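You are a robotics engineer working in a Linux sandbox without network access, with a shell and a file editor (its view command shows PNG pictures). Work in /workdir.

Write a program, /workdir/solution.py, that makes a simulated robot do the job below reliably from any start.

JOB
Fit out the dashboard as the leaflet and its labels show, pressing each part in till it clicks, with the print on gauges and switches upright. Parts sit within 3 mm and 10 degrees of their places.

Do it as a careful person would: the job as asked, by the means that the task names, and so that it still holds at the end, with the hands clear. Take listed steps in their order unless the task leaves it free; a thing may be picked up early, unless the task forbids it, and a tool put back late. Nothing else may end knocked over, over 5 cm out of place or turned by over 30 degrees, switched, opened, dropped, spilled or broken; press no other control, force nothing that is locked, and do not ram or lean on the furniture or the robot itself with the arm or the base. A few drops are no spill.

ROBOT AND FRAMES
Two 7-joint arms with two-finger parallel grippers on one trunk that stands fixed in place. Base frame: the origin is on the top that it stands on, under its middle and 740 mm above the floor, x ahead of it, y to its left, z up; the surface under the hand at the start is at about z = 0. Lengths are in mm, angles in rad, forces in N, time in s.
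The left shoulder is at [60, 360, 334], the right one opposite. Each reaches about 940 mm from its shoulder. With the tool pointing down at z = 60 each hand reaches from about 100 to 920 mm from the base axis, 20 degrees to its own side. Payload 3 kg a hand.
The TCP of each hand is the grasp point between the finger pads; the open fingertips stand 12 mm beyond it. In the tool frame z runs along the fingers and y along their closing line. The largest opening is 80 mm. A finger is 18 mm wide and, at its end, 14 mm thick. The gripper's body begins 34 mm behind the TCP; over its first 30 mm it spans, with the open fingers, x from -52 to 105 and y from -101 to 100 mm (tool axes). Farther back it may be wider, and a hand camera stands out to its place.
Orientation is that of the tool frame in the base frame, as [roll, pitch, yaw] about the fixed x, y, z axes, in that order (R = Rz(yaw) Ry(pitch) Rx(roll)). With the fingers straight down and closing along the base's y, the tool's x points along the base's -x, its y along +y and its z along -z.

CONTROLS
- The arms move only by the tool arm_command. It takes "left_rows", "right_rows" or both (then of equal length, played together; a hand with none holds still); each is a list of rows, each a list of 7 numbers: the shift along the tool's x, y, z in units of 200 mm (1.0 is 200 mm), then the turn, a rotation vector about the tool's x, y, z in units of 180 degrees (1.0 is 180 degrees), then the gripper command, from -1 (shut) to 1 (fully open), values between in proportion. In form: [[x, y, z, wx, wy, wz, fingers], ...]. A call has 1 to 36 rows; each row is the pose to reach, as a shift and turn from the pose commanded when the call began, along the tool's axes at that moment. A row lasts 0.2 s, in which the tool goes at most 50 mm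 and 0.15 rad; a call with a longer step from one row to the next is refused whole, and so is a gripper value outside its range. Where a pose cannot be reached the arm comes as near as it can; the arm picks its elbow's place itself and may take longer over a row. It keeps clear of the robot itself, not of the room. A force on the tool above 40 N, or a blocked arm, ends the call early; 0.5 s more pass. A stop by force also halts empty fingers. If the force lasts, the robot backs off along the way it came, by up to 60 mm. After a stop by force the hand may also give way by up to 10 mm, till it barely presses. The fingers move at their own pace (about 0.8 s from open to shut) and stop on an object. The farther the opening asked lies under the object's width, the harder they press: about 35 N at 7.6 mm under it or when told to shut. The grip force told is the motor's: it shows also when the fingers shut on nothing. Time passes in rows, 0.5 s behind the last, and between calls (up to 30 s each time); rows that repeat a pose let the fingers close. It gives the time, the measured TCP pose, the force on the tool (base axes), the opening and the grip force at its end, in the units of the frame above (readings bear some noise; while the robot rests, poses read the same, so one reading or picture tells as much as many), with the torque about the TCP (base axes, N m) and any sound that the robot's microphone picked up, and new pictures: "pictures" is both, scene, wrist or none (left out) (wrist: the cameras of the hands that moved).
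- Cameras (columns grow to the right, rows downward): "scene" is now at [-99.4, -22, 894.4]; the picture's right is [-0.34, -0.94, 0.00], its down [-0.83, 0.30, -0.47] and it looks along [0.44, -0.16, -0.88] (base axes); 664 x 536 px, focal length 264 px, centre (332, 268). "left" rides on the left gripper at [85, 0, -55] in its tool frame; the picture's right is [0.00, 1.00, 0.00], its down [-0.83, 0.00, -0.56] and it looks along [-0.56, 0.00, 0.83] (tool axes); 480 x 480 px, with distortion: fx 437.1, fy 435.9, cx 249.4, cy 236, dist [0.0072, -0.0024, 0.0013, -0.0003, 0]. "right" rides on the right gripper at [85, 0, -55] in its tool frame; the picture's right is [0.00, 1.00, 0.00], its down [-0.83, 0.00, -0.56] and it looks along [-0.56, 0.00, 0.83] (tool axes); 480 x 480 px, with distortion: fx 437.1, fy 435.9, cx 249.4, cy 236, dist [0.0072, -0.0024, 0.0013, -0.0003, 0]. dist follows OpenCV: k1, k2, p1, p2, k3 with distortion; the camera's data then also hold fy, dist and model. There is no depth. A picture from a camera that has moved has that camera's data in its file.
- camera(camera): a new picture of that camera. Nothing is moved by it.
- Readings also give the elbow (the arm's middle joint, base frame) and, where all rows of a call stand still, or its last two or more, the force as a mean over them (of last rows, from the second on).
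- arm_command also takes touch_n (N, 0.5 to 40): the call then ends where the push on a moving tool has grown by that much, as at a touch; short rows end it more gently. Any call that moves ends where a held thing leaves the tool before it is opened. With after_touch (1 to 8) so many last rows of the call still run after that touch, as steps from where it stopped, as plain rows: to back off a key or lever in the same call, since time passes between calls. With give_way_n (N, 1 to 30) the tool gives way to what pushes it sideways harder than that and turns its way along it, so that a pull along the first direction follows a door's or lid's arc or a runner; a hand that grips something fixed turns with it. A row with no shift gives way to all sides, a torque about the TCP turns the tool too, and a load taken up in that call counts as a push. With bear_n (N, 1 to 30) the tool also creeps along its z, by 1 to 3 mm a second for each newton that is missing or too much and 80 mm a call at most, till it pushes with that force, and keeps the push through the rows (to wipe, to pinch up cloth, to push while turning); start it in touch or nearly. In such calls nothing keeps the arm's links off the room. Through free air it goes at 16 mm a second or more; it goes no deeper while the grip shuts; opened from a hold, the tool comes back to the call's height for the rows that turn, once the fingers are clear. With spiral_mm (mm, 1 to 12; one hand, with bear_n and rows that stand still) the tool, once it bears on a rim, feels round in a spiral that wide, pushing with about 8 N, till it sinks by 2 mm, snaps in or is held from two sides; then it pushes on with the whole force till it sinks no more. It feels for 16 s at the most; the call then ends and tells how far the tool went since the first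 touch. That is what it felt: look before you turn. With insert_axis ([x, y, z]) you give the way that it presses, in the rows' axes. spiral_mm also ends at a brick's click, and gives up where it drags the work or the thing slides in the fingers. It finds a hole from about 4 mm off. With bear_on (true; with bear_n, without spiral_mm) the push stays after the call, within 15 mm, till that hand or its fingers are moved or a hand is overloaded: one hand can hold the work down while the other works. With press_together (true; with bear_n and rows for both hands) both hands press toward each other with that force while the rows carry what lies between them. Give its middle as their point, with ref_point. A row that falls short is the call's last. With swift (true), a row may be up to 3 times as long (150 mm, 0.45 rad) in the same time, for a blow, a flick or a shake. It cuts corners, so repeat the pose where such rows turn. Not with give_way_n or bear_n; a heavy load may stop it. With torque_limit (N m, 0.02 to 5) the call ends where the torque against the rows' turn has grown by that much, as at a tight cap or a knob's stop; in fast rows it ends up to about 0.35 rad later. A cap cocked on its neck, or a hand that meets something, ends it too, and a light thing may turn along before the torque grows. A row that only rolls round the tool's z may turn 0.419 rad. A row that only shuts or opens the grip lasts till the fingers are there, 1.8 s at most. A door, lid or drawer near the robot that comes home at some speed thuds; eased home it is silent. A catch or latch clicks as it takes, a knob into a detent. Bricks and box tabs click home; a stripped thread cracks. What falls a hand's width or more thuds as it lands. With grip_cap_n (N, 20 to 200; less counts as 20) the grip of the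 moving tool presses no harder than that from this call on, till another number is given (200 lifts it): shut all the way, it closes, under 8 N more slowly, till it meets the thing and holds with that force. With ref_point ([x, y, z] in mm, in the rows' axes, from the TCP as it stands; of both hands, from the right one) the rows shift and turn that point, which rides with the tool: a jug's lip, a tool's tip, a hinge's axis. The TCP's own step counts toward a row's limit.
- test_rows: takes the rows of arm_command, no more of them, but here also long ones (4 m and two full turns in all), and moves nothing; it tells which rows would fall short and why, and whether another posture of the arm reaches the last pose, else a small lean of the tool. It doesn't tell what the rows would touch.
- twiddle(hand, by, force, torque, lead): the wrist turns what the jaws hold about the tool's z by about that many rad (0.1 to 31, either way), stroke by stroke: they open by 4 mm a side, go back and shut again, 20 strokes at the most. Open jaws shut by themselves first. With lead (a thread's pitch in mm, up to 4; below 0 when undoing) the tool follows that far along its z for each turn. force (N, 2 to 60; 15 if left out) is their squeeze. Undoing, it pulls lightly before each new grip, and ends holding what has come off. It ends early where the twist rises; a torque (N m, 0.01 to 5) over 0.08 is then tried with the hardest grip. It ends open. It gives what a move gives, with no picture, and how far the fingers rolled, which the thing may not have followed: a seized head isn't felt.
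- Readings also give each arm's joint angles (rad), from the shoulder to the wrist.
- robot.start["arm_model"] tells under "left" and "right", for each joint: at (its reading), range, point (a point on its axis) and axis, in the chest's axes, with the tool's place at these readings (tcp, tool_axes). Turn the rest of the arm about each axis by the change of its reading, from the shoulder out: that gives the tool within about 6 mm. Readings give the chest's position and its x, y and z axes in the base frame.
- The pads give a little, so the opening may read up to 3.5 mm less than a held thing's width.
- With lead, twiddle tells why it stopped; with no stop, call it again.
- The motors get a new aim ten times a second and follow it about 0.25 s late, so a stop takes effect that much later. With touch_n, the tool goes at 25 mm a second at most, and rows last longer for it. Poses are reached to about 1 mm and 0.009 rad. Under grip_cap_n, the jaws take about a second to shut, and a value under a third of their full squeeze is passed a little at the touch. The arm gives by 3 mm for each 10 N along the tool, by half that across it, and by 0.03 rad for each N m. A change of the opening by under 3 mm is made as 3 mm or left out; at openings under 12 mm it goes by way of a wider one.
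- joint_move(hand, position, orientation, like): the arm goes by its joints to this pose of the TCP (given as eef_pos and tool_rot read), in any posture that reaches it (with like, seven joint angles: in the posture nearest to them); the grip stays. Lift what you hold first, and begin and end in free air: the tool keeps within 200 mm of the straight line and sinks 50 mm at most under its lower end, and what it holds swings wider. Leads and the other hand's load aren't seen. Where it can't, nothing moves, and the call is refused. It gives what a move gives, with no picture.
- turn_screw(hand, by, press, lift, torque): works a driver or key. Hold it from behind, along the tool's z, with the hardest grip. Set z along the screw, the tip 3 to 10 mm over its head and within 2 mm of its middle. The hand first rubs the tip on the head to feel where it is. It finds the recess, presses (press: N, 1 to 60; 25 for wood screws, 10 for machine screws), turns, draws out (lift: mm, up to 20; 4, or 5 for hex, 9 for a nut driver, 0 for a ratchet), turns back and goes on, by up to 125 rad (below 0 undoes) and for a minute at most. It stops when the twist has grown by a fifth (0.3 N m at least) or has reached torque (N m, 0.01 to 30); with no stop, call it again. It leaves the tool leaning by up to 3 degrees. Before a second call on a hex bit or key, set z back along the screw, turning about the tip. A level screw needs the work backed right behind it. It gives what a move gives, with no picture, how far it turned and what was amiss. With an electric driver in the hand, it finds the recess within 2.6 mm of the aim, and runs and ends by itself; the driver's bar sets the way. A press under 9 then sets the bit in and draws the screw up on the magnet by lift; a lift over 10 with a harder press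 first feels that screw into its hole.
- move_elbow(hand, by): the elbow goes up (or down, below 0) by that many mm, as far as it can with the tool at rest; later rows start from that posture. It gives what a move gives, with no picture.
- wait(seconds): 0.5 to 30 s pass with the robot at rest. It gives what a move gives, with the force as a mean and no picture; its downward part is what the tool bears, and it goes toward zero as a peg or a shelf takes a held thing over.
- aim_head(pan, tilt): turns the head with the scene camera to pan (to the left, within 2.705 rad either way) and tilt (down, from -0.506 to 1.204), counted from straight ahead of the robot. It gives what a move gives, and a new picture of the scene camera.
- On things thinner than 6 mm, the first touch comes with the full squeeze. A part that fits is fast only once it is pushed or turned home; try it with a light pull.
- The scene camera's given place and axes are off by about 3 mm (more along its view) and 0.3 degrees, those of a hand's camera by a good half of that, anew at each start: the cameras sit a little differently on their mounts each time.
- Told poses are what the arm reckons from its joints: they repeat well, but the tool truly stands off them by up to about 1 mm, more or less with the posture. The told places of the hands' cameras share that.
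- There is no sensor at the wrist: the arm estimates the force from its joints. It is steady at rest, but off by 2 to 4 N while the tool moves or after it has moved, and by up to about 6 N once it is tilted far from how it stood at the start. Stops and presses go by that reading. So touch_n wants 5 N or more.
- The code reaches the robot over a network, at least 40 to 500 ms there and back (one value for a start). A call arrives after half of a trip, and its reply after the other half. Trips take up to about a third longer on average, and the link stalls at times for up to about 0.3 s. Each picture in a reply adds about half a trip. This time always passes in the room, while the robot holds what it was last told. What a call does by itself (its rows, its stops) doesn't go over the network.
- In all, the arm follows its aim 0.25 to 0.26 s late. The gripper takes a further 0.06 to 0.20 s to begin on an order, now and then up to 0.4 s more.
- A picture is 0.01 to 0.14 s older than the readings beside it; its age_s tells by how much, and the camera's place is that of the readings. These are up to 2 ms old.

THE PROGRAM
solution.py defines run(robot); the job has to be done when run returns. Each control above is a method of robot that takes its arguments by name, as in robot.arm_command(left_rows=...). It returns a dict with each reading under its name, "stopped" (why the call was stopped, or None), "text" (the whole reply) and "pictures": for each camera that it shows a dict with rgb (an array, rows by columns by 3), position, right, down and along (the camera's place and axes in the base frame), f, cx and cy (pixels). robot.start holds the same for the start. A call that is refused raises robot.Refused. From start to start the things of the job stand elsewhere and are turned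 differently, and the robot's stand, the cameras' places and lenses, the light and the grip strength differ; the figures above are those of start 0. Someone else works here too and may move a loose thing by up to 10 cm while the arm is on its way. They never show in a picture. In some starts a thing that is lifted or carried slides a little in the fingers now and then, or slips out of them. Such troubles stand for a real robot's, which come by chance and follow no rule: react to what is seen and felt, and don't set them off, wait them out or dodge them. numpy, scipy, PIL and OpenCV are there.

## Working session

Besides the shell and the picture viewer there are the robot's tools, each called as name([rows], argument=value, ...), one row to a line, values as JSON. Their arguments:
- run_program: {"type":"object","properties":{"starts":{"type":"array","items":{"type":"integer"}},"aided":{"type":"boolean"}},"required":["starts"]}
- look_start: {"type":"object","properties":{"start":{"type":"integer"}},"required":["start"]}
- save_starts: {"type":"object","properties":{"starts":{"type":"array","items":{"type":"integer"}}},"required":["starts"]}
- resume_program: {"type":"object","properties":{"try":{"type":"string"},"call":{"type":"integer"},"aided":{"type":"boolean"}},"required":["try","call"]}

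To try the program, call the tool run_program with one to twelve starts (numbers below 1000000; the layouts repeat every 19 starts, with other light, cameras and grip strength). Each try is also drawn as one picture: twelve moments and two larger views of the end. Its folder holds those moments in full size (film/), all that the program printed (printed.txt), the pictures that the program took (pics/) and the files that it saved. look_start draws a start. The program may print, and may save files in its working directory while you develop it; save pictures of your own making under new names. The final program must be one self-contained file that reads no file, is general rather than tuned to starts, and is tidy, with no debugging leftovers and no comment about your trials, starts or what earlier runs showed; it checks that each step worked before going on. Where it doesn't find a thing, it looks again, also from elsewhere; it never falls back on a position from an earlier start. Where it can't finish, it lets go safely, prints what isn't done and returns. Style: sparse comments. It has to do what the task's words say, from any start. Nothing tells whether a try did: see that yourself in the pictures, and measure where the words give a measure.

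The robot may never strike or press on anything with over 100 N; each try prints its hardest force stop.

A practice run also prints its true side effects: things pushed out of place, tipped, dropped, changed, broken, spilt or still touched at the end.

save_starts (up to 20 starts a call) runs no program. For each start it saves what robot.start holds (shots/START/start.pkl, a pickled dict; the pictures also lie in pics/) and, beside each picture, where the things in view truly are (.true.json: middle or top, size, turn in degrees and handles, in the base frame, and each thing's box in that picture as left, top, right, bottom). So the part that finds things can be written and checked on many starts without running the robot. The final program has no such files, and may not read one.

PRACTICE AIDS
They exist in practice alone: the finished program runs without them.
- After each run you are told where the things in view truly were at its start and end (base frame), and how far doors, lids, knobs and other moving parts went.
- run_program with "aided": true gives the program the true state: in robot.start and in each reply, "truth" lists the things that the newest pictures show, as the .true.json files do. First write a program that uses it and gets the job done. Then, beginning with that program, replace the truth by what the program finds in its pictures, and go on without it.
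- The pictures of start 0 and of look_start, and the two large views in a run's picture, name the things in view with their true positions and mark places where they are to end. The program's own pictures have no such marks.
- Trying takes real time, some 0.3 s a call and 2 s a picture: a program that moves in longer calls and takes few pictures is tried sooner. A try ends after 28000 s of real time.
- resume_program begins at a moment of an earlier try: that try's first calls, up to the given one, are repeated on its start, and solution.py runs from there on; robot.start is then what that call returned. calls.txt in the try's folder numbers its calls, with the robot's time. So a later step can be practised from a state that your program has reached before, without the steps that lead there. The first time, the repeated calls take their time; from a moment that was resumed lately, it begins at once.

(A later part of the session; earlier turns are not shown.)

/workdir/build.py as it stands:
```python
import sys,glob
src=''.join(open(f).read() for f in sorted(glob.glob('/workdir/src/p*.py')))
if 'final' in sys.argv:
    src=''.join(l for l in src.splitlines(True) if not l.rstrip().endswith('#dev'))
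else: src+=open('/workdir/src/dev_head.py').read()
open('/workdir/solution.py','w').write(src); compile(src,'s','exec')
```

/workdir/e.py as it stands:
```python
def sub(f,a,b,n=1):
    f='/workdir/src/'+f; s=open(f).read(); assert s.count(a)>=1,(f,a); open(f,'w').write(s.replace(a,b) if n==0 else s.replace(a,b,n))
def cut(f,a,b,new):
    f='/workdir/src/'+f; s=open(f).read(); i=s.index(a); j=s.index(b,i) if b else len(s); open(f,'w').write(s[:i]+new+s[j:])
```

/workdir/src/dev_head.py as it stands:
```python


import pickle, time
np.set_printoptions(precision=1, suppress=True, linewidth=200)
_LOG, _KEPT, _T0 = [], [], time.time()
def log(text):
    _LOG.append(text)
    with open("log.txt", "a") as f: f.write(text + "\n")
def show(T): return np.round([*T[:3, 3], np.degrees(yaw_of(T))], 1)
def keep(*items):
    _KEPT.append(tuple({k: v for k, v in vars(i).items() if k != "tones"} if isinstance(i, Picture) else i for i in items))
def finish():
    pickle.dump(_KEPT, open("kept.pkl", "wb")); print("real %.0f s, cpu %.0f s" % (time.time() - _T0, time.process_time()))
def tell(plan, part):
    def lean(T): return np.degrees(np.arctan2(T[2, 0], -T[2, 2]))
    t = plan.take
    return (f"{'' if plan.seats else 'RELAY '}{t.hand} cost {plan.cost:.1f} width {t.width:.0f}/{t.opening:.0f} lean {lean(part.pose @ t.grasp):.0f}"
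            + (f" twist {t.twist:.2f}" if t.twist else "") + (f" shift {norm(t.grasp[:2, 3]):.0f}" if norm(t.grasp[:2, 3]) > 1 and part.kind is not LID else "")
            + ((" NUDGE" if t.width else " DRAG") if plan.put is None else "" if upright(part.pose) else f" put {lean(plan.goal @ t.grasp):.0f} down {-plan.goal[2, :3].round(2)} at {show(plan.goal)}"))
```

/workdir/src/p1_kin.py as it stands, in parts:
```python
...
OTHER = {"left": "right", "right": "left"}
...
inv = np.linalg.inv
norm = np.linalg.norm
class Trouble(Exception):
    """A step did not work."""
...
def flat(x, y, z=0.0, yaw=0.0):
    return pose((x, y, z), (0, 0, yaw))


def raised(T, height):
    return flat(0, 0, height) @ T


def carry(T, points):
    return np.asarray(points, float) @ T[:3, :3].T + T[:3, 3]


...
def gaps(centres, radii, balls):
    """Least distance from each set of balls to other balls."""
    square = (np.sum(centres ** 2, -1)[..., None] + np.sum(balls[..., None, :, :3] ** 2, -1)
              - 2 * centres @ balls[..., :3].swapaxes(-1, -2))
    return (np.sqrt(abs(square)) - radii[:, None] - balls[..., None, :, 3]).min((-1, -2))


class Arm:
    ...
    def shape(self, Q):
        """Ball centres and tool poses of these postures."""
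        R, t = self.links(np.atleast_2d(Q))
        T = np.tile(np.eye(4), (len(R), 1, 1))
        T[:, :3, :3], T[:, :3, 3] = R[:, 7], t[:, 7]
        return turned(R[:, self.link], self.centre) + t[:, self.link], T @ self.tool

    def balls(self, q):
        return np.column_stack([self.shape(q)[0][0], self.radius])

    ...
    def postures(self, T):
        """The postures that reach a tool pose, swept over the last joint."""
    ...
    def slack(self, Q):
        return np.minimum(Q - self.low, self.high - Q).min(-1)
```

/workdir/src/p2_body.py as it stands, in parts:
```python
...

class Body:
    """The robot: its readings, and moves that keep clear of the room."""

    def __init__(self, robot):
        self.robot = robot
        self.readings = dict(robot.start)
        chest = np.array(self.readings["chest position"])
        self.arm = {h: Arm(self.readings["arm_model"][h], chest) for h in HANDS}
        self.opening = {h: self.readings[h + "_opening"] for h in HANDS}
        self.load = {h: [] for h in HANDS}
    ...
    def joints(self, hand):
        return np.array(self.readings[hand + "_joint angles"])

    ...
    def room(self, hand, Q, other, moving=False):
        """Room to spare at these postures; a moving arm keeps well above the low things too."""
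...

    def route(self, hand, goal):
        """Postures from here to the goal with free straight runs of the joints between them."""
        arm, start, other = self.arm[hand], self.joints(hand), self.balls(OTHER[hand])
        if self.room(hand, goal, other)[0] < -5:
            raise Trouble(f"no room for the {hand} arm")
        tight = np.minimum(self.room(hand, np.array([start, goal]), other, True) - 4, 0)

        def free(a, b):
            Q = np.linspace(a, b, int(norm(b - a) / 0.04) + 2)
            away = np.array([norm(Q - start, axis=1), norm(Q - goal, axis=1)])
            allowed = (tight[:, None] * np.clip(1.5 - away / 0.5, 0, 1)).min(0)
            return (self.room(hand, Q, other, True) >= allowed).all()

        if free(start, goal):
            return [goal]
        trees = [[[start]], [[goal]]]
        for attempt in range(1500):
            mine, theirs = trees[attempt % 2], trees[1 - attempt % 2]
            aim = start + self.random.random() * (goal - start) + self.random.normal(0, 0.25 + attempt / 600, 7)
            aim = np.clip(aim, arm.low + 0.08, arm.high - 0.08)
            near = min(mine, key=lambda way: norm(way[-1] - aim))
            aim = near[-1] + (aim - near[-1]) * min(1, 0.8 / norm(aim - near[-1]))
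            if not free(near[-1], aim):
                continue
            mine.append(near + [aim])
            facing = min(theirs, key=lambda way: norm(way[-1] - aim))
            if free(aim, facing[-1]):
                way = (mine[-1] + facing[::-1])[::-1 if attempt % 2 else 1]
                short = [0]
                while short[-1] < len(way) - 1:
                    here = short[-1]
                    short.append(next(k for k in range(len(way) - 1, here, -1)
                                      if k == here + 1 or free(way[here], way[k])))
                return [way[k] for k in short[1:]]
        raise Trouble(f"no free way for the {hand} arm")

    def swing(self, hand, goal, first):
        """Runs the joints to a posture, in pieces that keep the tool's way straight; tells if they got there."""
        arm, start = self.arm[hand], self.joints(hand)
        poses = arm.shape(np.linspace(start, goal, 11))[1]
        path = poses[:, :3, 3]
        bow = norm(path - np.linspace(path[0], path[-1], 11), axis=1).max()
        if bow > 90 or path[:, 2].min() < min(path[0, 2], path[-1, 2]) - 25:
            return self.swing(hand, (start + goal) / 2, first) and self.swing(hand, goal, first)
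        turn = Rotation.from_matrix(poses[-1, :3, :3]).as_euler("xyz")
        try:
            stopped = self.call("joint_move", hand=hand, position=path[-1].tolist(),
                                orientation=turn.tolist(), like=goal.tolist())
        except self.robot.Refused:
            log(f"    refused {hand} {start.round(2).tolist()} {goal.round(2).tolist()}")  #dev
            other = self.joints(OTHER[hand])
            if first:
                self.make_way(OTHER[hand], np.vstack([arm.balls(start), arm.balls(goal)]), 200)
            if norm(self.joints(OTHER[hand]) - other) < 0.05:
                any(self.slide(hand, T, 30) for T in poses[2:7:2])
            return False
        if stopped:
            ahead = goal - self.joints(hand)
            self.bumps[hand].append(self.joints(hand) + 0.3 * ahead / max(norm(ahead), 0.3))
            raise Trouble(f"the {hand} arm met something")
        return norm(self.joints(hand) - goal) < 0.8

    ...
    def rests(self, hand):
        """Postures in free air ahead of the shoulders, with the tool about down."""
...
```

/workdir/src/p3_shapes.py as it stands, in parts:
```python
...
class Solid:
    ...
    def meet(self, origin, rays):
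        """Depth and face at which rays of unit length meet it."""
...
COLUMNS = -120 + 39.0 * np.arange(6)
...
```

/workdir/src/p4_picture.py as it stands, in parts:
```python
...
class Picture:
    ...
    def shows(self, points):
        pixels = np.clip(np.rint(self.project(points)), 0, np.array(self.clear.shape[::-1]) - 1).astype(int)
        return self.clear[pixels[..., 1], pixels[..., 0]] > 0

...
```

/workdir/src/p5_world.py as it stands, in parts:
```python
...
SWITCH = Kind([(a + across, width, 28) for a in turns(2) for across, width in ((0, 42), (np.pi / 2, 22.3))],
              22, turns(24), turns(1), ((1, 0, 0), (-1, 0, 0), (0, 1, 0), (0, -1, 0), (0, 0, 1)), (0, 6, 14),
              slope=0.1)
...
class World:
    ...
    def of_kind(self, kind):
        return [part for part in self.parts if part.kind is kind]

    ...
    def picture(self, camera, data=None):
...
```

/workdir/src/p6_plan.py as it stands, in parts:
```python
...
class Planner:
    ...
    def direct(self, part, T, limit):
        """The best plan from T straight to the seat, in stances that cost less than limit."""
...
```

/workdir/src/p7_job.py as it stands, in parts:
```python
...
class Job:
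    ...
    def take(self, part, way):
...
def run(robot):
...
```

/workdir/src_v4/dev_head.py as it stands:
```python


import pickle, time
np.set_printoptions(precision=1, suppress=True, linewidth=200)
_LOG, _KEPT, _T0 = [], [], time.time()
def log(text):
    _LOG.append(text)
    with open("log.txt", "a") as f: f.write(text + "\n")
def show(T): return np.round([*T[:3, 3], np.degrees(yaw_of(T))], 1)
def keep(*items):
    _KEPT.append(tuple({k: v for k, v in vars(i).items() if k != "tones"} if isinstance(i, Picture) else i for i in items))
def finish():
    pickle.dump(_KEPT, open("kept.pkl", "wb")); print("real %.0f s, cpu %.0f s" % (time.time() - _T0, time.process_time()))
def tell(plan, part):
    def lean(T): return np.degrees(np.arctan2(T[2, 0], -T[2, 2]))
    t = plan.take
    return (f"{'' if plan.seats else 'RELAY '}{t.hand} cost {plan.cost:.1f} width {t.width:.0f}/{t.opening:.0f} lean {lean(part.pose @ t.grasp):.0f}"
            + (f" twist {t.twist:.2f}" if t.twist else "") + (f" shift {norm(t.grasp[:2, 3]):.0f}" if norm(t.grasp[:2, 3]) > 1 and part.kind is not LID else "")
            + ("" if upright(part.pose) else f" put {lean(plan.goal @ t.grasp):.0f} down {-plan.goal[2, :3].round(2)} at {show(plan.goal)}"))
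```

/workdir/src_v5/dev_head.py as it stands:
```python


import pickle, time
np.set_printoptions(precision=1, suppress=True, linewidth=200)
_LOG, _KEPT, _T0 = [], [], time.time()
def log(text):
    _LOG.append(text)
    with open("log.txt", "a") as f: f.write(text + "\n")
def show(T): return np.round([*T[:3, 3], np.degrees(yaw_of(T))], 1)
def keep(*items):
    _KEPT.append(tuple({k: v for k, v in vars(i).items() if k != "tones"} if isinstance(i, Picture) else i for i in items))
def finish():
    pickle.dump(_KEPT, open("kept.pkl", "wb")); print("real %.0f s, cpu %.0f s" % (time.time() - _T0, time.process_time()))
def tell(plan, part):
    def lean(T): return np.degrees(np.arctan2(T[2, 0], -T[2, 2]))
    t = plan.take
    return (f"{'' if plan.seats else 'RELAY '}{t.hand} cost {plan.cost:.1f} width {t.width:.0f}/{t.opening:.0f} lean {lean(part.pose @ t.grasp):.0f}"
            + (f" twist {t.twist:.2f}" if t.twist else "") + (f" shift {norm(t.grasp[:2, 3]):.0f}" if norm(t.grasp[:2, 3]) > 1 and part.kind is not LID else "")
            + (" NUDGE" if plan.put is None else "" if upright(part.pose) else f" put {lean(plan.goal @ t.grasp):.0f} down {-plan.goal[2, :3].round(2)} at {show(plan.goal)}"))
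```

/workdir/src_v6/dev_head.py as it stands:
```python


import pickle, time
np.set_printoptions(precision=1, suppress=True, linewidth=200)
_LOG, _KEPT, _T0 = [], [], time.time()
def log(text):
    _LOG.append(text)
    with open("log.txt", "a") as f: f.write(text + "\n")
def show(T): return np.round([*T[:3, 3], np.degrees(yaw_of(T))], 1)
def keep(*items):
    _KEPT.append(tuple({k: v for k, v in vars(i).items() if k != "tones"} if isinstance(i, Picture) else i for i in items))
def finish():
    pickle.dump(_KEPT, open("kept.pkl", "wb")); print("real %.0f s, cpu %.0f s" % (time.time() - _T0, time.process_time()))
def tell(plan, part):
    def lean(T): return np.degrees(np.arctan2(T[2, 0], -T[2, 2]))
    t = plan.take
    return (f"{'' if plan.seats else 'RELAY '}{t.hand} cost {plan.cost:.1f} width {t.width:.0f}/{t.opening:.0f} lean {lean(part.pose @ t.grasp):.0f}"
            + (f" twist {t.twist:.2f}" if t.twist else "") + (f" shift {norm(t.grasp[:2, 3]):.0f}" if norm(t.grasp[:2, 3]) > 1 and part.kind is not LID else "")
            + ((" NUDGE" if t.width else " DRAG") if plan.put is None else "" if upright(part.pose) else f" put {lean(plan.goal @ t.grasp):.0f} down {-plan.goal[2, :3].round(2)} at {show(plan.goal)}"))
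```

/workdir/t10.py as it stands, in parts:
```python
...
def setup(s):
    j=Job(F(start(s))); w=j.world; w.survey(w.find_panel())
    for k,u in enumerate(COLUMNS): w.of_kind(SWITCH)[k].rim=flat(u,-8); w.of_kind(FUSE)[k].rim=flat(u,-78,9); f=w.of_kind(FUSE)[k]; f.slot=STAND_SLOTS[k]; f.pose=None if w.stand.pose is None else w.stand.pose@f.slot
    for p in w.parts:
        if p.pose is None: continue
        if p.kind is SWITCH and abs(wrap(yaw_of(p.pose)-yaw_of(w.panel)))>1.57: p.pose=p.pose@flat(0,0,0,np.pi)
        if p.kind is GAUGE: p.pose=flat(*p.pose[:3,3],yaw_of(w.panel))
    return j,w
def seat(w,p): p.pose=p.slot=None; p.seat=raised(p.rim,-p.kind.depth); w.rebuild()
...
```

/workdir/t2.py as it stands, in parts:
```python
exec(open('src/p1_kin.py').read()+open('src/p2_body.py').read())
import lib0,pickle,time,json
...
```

```bash
cd /workdir; cat t10.py; echo ------; cat t35.py | head -40; echo -----; cat dev.py | head -40
```

```text
from dev import *
class F(Fake):
    def camera(s,camera): return s.start
def setup(s):
    j=Job(F(start(s))); w=j.world; w.survey(w.find_panel())
    for k,u in enumerate(COLUMNS): w.of_kind(SWITCH)[k].rim=flat(u,-8); w.of_kind(FUSE)[k].rim=flat(u,-78,9); f=w.of_kind(FUSE)[k]; f.slot=STAND_SLOTS[k]; f.pose=None if w.stand.pose is None else w.stand.pose@f.slot
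    for p in w.parts:
        if p.pose is None: continue
        if p.kind is SWITCH and abs(wrap(yaw_of(p.pose)-yaw_of(w.panel)))>1.57: p.pose=p.pose@flat(0,0,0,np.pi)
        if p.kind is GAUGE: p.pose=flat(*p.pose[:3,3],yaw_of(w.panel))
    return j,w
def seat(w,p): p.pose=p.slot=None; p.seat=raised(p.rim,-p.kind.depth); w.rebuild()
def short(plan,p):
    t=plan.take; T=p.pose@t.grasp
    return ' %s%s%d%s%s:%.0f'%('' if plan.seats else 'R',t.hand[0],np.round(np.degrees(np.arcsin(T[2,0]))),'t%.1f'%t.twist if t.twist else '','s%.0f'%norm(t.grasp[:2,3]) if norm(t.grasp[:2,3])>1 and p.kind is not LID else '',plan.cost)
if __name__=='__main__':
  for s in map(int,sys.argv[1:]):
    j,w=setup(s); line=''
    if s%19==12: w.place(w.stand,flat(116.6,156.1,0,np.radians(-120.2)))
    for p in w.parts:
        t=time.time()
        if p.pose is None: line+=' [?]'; continue
        for x,y,a in ((102.5,-247.2,-68.3),(125,-255,-58.8),(111,-223,-56)):
            if p.kind is SWITCH and norm(p.pose[:2,3]-(x,y))<12: p.pose=flat(x,y,0,np.radians(a))
        plan=j.planner.plan(p) or j.planner.nudge(p)
        line+=short(plan,p) if plan else ' [X %s %s]'%(p.name,xyz(p.pose))
        if time.time()-t>4: line+='(%.0fs)'%(time.time()-t)
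        seat(w,p)
    print(s,line,flush=True)
------
from t10 import *
j,w=setup(14)
for p in w.parts:
    if 'PUMP' in p.name: break
    seat(w,p)
pl=j.planner; rng=np.random.default_rng(int(sys.argv[1]))
def sample():
    while True:
        r,a=rng.uniform(100,200),rng.uniform(-0.6,1.9); down=SWITCH.downs[rng.integers(5)]
        rest=p.shape.lying(np.array(down)); T=flat(60+r*np.cos(a),-360+r*np.sin(a),0,rng.uniform(0,6.3))@flat(*-carry(rest,p.shape.middle)[:2])@rest
        c=carry(T,p.shape.corners)
        if clearance(np.column_stack([c,0*c[:,0]]),w.things(p))>0 and norm(c[:,:2]-(60,-360),axis=1).min()>80: return r,a,down,T
if __name__=='__main__':
  for n in range(int(sys.argv[2])):
    r,a,down,T=sample(); p.pose=T; t=time.time()
    take=next((s for s in stances(p.kind) if pl.takes(p,T,s)),None)
    nd=None if take else pl.nudge(p)
    print('r %.0f a %.0f'%(r,np.degrees(a)),down,'take',take and (round(np.degrees(take[1])),take[2]),'nudge',nd and short(nd,p),'%.0fs'%(time.time()-t),flush=True)
-----
import pickle, json, time, sys, glob
exec(compile(''.join(open(f).read() for f in sorted(glob.glob('/workdir/src/p*.py')))+open('/workdir/src/dev_head.py').read(),'/workdir/solution.py','exec'))
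def log(t): print(t)
np.set_printoptions(precision=1,suppress=True,linewidth=200)
def start(s): return pickle.load(open(f'/workdir/shots/{s}/start.pkl','rb'))
def save(n,rgb): cv2.imwrite('/workdir/v/'+n+'.png',np.ascontiguousarray(rgb[:,:,::-1]) if rgb.ndim==3 else rgb)
def tool_of(d):
    R=np.column_stack([d['right'],d['down'],d['along']])@inv(np.column_stack([[0,1,0],[-0.8307,0,-0.5567],[-0.5567,0,0.8307]]))
    T=np.eye(4); T[:3,:3]=Rotation.from_matrix(R).as_matrix(); T[:3,3]=np.array(d['position'])-T[:3,:3]@(85,0,-55); return T
def pic_of(d,opening=80,bench=None):
    b=bench_colour(d['rgb'])[0] if bench is None else bench
    p=Picture(d,b); p.rgb=d['rgb']
    if 'dist' in d:
        for c in finger_outlines(opening): p.hide(carry(tool_of(d),c))
    return p
def overlay(p,items,k=2,others=(),crop=None):
    im=cv2.resize(p.rgb,None,fx=k,fy=k,interpolation=cv2.INTER_CUBIC); al=[]
    for shape,T in items:
        _,px,_,_=p.edges(shape,T,others); al.append(px)
        for x,y in px: cv2.circle(im,(int(((x+.5)*k-.5)*16),int(((y+.5)*k-.5)*16)),14,(255,0,255),-1,cv2.LINE_AA,4)
    if crop:
        c=(p.project(carry(items[0][1],items[0][0].middle))*k).astype(int); im=np.pad(im,((crop*2,)*2,(crop*2,)*2,(0,0))); c=np.clip(c,-crop,np.array(p.clear.shape[::-1])*k+crop)+crop*2
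        im=im[c[1]-crop:c[1]+crop,c[0]-crop:c[0]+crop]
    return im
def mosaic(ims,n,name='a'):
    ims=ims+[ims[0]*0]*(-len(ims)%n); save(name,np.vstack([np.hstack(ims[i:i+n]) for i in range(0,len(ims),n)]))
def xyz(T): return np.round([*T[:3,3],np.degrees(yaw_of(T))],1)
class Fake:
    class Refused(Exception): pass
    def __init__(s,st): s.start=st
def truth(s):
    d={}
    for f in glob.glob(f'/workdir/shots/{s}/pics/*.true.json'):
        for t in json.load(open(f)).get('things',[]): d[(t['name'],tuple(t['centre']))]=t
    return list(d.values())
def kept(run):
    K=pickle.load(open(glob.glob(f'/workdir/runs/{run}*/kept.pkl')[0],'rb')); out=[]
    for k in K:
        k=list(k)
        for i,x in enumerate(k):
```

```bash
cd /workdir; cp -r src src_v7; cat > /tmp/ed.py <<'E'
from e import *
cut('p2_body.py','    def route(self, hand, goal):','    def swing(self','''    def route(self, hand, goal):
        """Postures from here to the goal with free straight runs of the joints between them."""
        arm, start, other = self.arm[hand], self.joints(hand), self.balls(OTHER[hand])
        if self.room(hand, goal, other)[0] < -5:
            raise Trouble(f"no room for the {hand} arm")
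        tight = np.minimum(self.room(hand, np.array([start, goal]), other, True) - 4, 0)

        def free(a, b):
            Q = np.linspace(a, b, int(norm(b - a) / 0.04) + 2)
            away = np.array([norm(Q - start, axis=1), norm(Q - goal, axis=1)])
            allowed = (tight[:, None] * np.clip(1.5 - away / 0.5, 0, 1)).min(0)
            return (self.room(hand, Q, other, True) >= allowed).all()

        way = [start, goal] if free(start, goal) else self.detour(hand, start, goal, free)
        return (self.lowered(hand, way, free) if self.load[hand] else way)[1:]

    def detour(self, hand, start, goal, free):
        """Grows ways from both ends till they meet."""
        arm, trees = self.arm[hand], [[[start]], [[goal]]]
        for attempt in range(1500):
            mine, theirs = trees[attempt % 2], trees[1 - attempt % 2]
            aim = start + self.random.random() * (goal - start) + self.random.normal(0, 0.25 + attempt / 600, 7)
            aim = np.clip(aim, arm.low + 0.08, arm.high - 0.08)
            near = min(mine, key=lambda way: norm(way[-1] - aim))
            aim = near[-1] + (aim - near[-1]) * min(1, 0.8 / norm(aim - near[-1]))
            if not free(near[-1], aim):
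                continue
            mine.append(near + [aim])
            facing = min(theirs, key=lambda way: norm(way[-1] - aim))
            if free(aim, facing[-1]):
                return shortened((mine[-1] + facing[::-1])[::-1 if attempt % 2 else 1], lambda run: free(run[0], run[-1]))
        raise Trouble(f"no free way for the {hand} arm")

    def lowered(self, hand, way, free):
        """Bends a way so that a load is carried no higher than it has to be."""
        arm = self.arm[hand]

        def peak(Q):
            return arm.shape(np.array(Q))[1][:, 2, 3].max()

        def low(run):
            return peak(np.linspace(run[0], run[-1], 11)) < max(peak(run), level) + 15 and free(run[0], run[-1])

        level = peak([way[0], way[-1]]) + 10
        way = [q for a, b in zip(way, way[1:]) for q in np.linspace(a, b, int(norm(b - a) / 0.4) + 1, False)] + way[-1:]
        for k in 12 * list(range(1, len(way) - 1)):
            T = arm.shape(way[k])[1][0]
            if T[2, 3] > level + 3:
                Q = arm.postures(raised(T, max(level - T[2, 3], -20)))
                for q in sorted(Q[arm.slack(Q) > 0.08], key=lambda q: norm(q - way[k]))[:1]:
                    if norm(q - way[k]) < 0.3 and free(way[k - 1], q) and free(q, way[k + 1]):
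                        way[k] = q
        return shortened(way, low)

''')
sub('p2_body.py','''class Body:
''','''def shortened(way, direct):
    """Leaves out the stops within each run that may be taken directly."""
    if len(way) < 3:
        return way
    reached = next(k for k in range(len(way) - 1, 0, -1) if k == 1 or direct(way[:k + 1]))
    return way[:1] + shortened(way[reached:], direct)


class Body:
''')
sub('p2_body.py','''        arm, start, other = self.arm[hand], self.joints(hand), self.balls(OTHER[hand])
        if self.room(hand, goal''','''        start, other = self.joints(hand), self.balls(OTHER[hand])
        if self.room(hand, goal''')
sub('p2_body.py','''                return shortened((mine[-1] + facing[::-1])[::-1 if attempt % 2 else 1], lambda run: free(run[0], run[-1]))
''','''                way = (mine[-1] + facing[::-1])[::-1 if attempt % 2 else 1]
                return shortened(way, lambda run: free(run[0], run[-1]))
''')
sub('p5_world.py','''                break
            sway =''','''                break
            if part.pose is None and picture.shows(carry(guess, shape.points)).mean() < 0.45:
                continue
            sway =''')
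E
python /tmp/ed.py 2>&1 || (cp /tmp/ed.py ./ed_.py; python ed_.py; rm ed_.py)
cat > t40.py <<'E'
from t10 import *
def peak(arm,way):
    Q=np.vstack([np.linspace(a,b,21) for a,b in zip(way,way[1:])]); z=arm.shape(Q)[1][:,2,3]; return z.max()-max(z[0],z[-1])
for s in map(int,sys.argv[1:]):
    j,w=setup(s); b=j.body; line=''
    rng=np.random.default_rng(s)
    for p,k in zip(w.of_kind(SWITCH),rng.permutation(6)): p.rim=flat(COLUMNS[k],-8)
    for p in w.parts:
        if p.pose is None: continue
        plan=j.planner.plan(p)
        if plan and plan.put:
            h=plan.take.hand; arm=b.arm[h]; o=OTHER[h]
            b.readings[h+'_joint angles']=plan.take.postures[0]; b.opening[h]=plan.take.width
            balls=np.vstack([arm.balls(q)[arm.link>1] for q in np.linspace(plan.take.postures[0],plan.put.postures[0],5)])
            if o not in b.resting: b.resting[o]=b.rests(o)
            Q=b.resting[o]; c=b.arm[o].shape(Q)[0]; b.readings[o+'_joint angles']=Q[gaps(c[:,arm.link>1],arm.radius[arm.link>1],balls).argmax()]
            hold=inv(plan.take.grasp)
            b.load[h]=[(*carry(hold,(x,0,p.shape.middle[2])),min(p.shape.radius,18)) for x in np.linspace(-.4,.4,7)*p.shape.size[0]]
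            seen=[]; low=Body.lowered
            def spy(hand,way,free): seen.append(way); return low(b,hand,way,free)
            b.lowered=spy; t=time.time()
            try:
                way=[b.joints(h)]+b.route(h,plan.put.postures[0])
                a,c=peak(arm,seen[0]),peak(arm,way)
                if a>25 or len(way)>2: line+=' %s %.0f/%d>%.0f/%d(%.1fs)'%(p.name[:4],a,len(seen[0])-1,c,len(way)-1,time.time()-t)
            except Trouble as e: line+=' '+p.name+str(e)
            b.load[h]=[]
        seat(w,p)
    print(s,line,flush=True)
E
(OMP_NUM_THREADS=1 python t40.py 0 1 2 3 4 5 6 7 8 9 > o1.txt 2>&1 &); OMP_NUM_THREADS=1 python t40.py 10 11 13 14 15 16 17 18 > o2.txt 2>&1; sleep 45; cat o1.txt o2.txt | cut -c1-330
```

```text
0  VOLT 45/2>10/2(0.1s) TRIM 31/2>10/2(0.1s) NAV  167/2>10/2(0.5s) ANCH 376/2>136/2(0.8s) BILG 16/2>14/2(0.1s) PUMP 230/2>10/4(0.3s) 5 A  33/1>18/2(0.1s) 3 A  36/1>36/1(0.1s) fuse 98/2>24/3(0.2s)
1  NAV  87/2>41/2(0.1s) ANCH 92/2>10/2(0.1s) BILG 78/2>10/2(0.1s) HORN 79/2>10/2(0.1s) DECK 73/2>22/2(0.1s) PUMP 127/2>10/2(0.3s) 3 A  46/1>46/1(0.1s)
2  VOLT 116/2>10/2(0.1s) TRIM 98/2>67/2(0.3s) NAV  196/2>10/2(0.6s) ANCH 82/2>27/3(0.5s) PUMP 105/2>10/2(0.1s) outl 121/2>10/2(0.3s)
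3  FUEL 33/2>10/2(0.1s) VOLT 49/2>10/2(0.1s) TRIM 71/2>10/2(0.2s) NAV  222/2>12/2(0.2s) BILG 41/2>20/2(0.1s) HORN 212/2>10/2(0.3s) DECK 187/2>10/2(0.2s) 3 A  28/1>19/2(0.1s) fuse 334/2>74/2(0.5s) powe 39/2>12/2(0.1s)
4  NAV  137/2>10/2(0.2s) HORN 222/2>42/2(0.4s) DECK 43/2>12/2(0.1s) PUMP 0/2>0/2(0.1s) 5 A  53/2>13/2(0.1s)
5  VOLT 19/2>8/2(0.1s) NAV  96/2>10/2(0.2s) ANCH 103/2>19/2(0.7s) BILG 53/2>10/2(0.3s) HORN 20/2>6/2(0.1s) DECK 65/2>28/2(0.4s) fuse 307/2>44/3(0.4s)
6  VOLT 305/2>65/2(0.3s) TRIM 129/2>10/2(0.1s) NAV  456/2>216/2(0.3s) ANCH 11/2>5/2(0.1s) BILG 19/2>6/2(0.0s) DECK 14/2>10/2(0.2s) PUMP 262/2>10/2(0.5s) 5 A  26/1>18/2(0.1s) fuse 196/2>60/2(0.8s) powe 146/2>10/2(0.2s)
7  VOLT 20/2>11/2(0.2s) NAV  61/2>11/2(0.1s) HORN 95/2>10/2(0.2s) PUMP 56/2>10/2(0.1s)
8  TRIM 108/2>10/2(0.1s) NAV  89/2>10/2(0.1s) BILG 80/2>10/2(0.1s) HORN 87/2>10/2(0.1s) PUMP 90/2>11/2(0.2s) 5 A  30/1>30/1(0.1s) 3 A  49/1>18/2(0.1s) fuse 310/2>66/2(0.4s) outl 129/2>10/2(0.1s)
9  FUEL 27/2>27/2(0.1s) VOLT 267/2>118/2(0.2s) TRIM 24/2>10/2(0.1s) NAV  107/2>10/2(0.1s) ANCH 295/2>55/2(0.3s) 5 A  36/1>36/1(0.1s) 3 A  34/1>34/1(0.1s) powe 86/2>10/2(0.1s)
10  VOLT 18/2>0/2(0.0s) NAV  65/2>10/2(0.1s) ANCH 80/2>28/2(0.2s) HORN 54/2>9/2(0.2s) DECK 74/2>10/2(0.1s) PUMP 21/3>10/3(0.3s) 5 A  39/2>10/2(0.1s)
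11  TRIM 47/2>13/2(0.1s) NAV  347/2>247/2(0.3s) ANCH 203/2>10/2(0.1s) BILG 390/2>150/2(0.4s) HORN 32/2>12/2(0.1s) DECK 57/2>10/2(0.1s) PUMP 135/2>10/3(0.2s) 3 A  28/1>28/1(0.1s) 15 A 81/2>10/2(0.1s)
13  VOLT 47/2>10/2(0.1s) NAV  306/2>50/2(0.3s) ANCH 198/2>13/2(0.2s) BILG 409/2>169/2(0.4s) 15 A 25/2>8/2(0.1s) fuse 114/2>54/2(0.3s)
14  NAV  41/2>10/2(0.1s) ANCH 306/2>109/2(0.3s) HORN 182/2>10/2(0.3s) DECK 341/2>10/2(0.5s) 5 A  41/1>21/2(0.1s) fuse 51/2>32/2(0.3s) powe 167/2>10/2(0.2s)
15  VOLT 17/2>0/2(0.1s) NAV  74/2>10/2(0.1s) ANCH 28/2>10/2(0.4s) HORN 73/2>13/2(0.2s) DECK 73/2>27/2(0.3s) PUMP 113/2>10/2(0.6s) fuse 148/2>51/2(1.0s)
16  VOLT 18/2>0/2(0.1s) NAV  90/2>10/2(0.1s) ANCH 116/2>17/2(0.2s) BILG 75/2>10/2(0.1s) HORN 188/2>10/2(0.6s) DECK 105/2>10/2(0.2s) PUMP 25/2>10/2(0.1s) 3 A  50/1>17/2(0.1s)
17  VOLT 298/2>58/2(0.3s) NAV  188/2>168/2(0.2s) ANCH 211/2>171/2(0.4s) BILG 23/2>10/2(0.1s) HORN 33/2>10/2(0.2s) DECK 113/2>56/2(0.2s) PUMP 128/2>10/3(0.4s) fuse 119/2>32/2(0.2s)
18  VOLT 44/2>10/2(0.1s) NAV  307/2>51/2(0.8s) ANCH 209/2>10/2(0.2s) BILG 71/2>10/2(0.1s) HORN 82/2>10/2(0.1s) DECK 199/2>10/2(0.3s) PUMP 96/2>10/2(0.1s) 3 A  50/1>19/2(0.1s) fuse 176/2>56/2(0.3s) outl 7/2>2/2(0.0s)
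```

```bash
cd /workdir; cat > ed_.py <<'E'
from e import *
sub('p2_body.py','''        way = [start, goal] if free(start, goal) else self.detour(hand, start, goal, free)
        return (self.lowered(hand, way, free) if self.load[hand] else way)[1:]
''','''        def low(run):
            line = np.linspace(run[0], run[-1], 11)
            return arm.heights(line).max() < arm.heights(run).max() + 15 and free(run[0], run[-1])

        if not self.load[hand]:
            return self.detour(hand, start, goal, free)[1:]
        way = self.levelled(hand, [start, goal], lambda *_: True)
        if not all(map(free, way, way[1:])):
            way = self.levelled(hand, self.detour(hand, start, goal, free), free)
        return shortened(way, low)[1:]
''')
sub('p2_body.py','''        start, other = self.joints(hand), self.balls(OTHER[hand])
        if self.room(hand, goal''','''        arm, start, other = self.arm[hand], self.joints(hand), self.balls(OTHER[hand])
        if self.room(hand, goal''')
sub('p2_body.py','''        """Grows ways from both ends till they meet."""
''','''        """The straight run if it is free; else grows ways from both ends till they meet."""
        if free(start, goal):
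            return [start, goal]
''')
cut('p2_body.py','    def lowered(self','    def swing(self','''    def levelled(self, hand, way, free):
        """Bends a way, as far as it stays free, so that a load is carried just above the height of its ends."""
        arm = self.arm[hand]
        level = arm.heights([way[0], way[-1]]).max() + 12
        runs = [np.linspace(a, b, int(norm(b - a) / 0.35) + 2, False) for a, b in zip(way, way[1:])]
        way = [*np.vstack(runs), way[-1]]
        for k in 20 * list(range(1, len(way) - 1)):
            T = arm.shape(way[k])[1][0]
            if abs(level - T[2, 3]) > 3:
                Q = arm.postures(raised(T, np.clip(level - T[2, 3], -20, 20)))
                for q in sorted(Q[arm.slack(Q) > 0.08], key=lambda q: norm(q - way[k]))[:1]:
                    if norm(q - way[k]) < 0.3 and free(way[k - 1], q) and free(q, way[k + 1]):
                        way[k] = q
        return way

''')
sub('p1_kin.py','''    def balls(self, q):''','''    def heights(self, Q):
        return self.shape(Q)[1][:, 2, 3]

    def balls(self, q):''')
E
python ed_.py
cat > t40.py <<'E'
from t10 import *
def peak(arm,way,w):
    Q=np.vstack([np.linspace(a,b,21) for a,b in zip(way,way[1:])]); P=arm.shape(Q)[1][:,:3,3]; z=P[:,2]; v=carry(inv(w.panel),P)[:,1]
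    return z.max()-max(z[0],z[-1]), min(v[0],v[-1])-v.min(), v.min()
for s in map(int,sys.argv[1:]):
    j,w=setup(s); b=j.body; line=''
    rng=np.random.default_rng(s)
    for p,k in zip(w.of_kind(SWITCH),rng.permutation(6)): p.rim=flat(COLUMNS[k],-8)
    for p in w.parts:
        if p.pose is None: continue
        plan=j.planner.plan(p)
        if plan and plan.put:
            h=plan.take.hand; arm=b.arm[h]; o=OTHER[h]
            b.readings[h+'_joint angles']=plan.take.postures[0]; b.opening[h]=plan.take.width
            balls=np.vstack([arm.balls(q)[arm.link>1] for q in np.linspace(plan.take.postures[0],plan.put.postures[0],5)])
            if o not in b.resting: b.resting[o]=b.rests(o)
            Q=b.resting[o]; c=b.arm[o].shape(Q)[0]; b.readings[o+'_joint angles']=Q[gaps(c[:,arm.link>1],arm.radius[arm.link>1],balls).argmax()]
            hold=inv(plan.take.grasp)
            b.load[h]=[(*carry(hold,(x,0,p.shape.middle[2])),min(p.shape.radius,18)) for x in np.linspace(-.4,.4,7)*p.shape.size[0]]
            seen=[]
            def spy(*a): seen.append(1); return Body.detour(b,*a)
            b.detour=spy; t=time.time()
            try:
                way=[b.joints(h)]+b.route(h,plan.put.postures[0])
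                up,out,v=peak(arm,way,w)
                if up>30 or len(way)>3 or seen or out>25: line+=' %s %sup%.0f out%.0f(%.0f)/%d(%.1fs)'%(p.name[:4],'D'*len(seen),up,out,v,len(way)-1,time.time()-t)
            except Trouble as e: line+=' '+p.name+str(e)
            b.load[h]=[]
        seat(w,p)
    print(s,line,flush=True)
E
(OMP_NUM_THREADS=1 python t40.py 0 1 2 3 4 5 6 7 8 > o1.txt 2>&1 &); OMP_NUM_THREADS=1 python t40.py 9 10 11 13 14 15 16 17 18 > o2.txt 2>&1; sleep 15; cat o1.txt o2.txt | cut -c1-330
```

```text
0  PUMP up12 out0(-145)/3(0.2s) 3 A  up36 out0(-205)/1(0.5s)
1  PUMP Dup12 out0(-170)/2(0.5s)
2  TRIM Dup26 out14(52)/2(0.6s)
3  FUEL up13 out0(66)/3(0.1s)
4 
5  DECK Dup12 out0(-8)/2(0.5s)
6  TRIM Dup12 out0(66)/2(0.4s)
7 
8  BILG Dup12 out0(-8)/2(0.7s) 3 A  up31 out0(-137)/2(0.1s)
9  FUEL Dup15 out0(-15)/2(1.1s) VOLT Dup145 out0(66)/2(0.6s) TRIM Dup12 out43(23)/2(0.6s)
10  VOLT Dup12 out0(66)/2(0.2s) PUMP up12 out0(-138)/3(0.2s)
11  TRIM Dup12 out0(66)/2(0.2s)
13 
14 
15  VOLT Dup12 out0(66)/2(0.3s) ANCH up12 out0(-173)/3(0.3s)
16  VOLT Dup5 out0(66)/2(0.3s) HORN Dup13 out0(-189)/2(0.8s) DECK Dup12 out0(-57)/2(0.4s) PUMP Dup12 out0(-161)/2(0.2s) 3 A  up50 out0(-78)/1(0.1s)
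17  DECK Dup12 out0(-8)/2(0.3s) PUMP Dup12 out0(-179)/2(0.5s)
18  VOLT Dup12 out0(66)/2(0.2s) DECK Dup12 out0(-8)/2(1.9s) 3 A  up50 out0(-78)/1(0.1s)
```

```bash
cd /workdir; python build.py final; awk 'length>120' solution.py; python -m pyflakes solution.py 2>&1 | head; python build.py
```

```text
python3.13: No module named pyflakes
```

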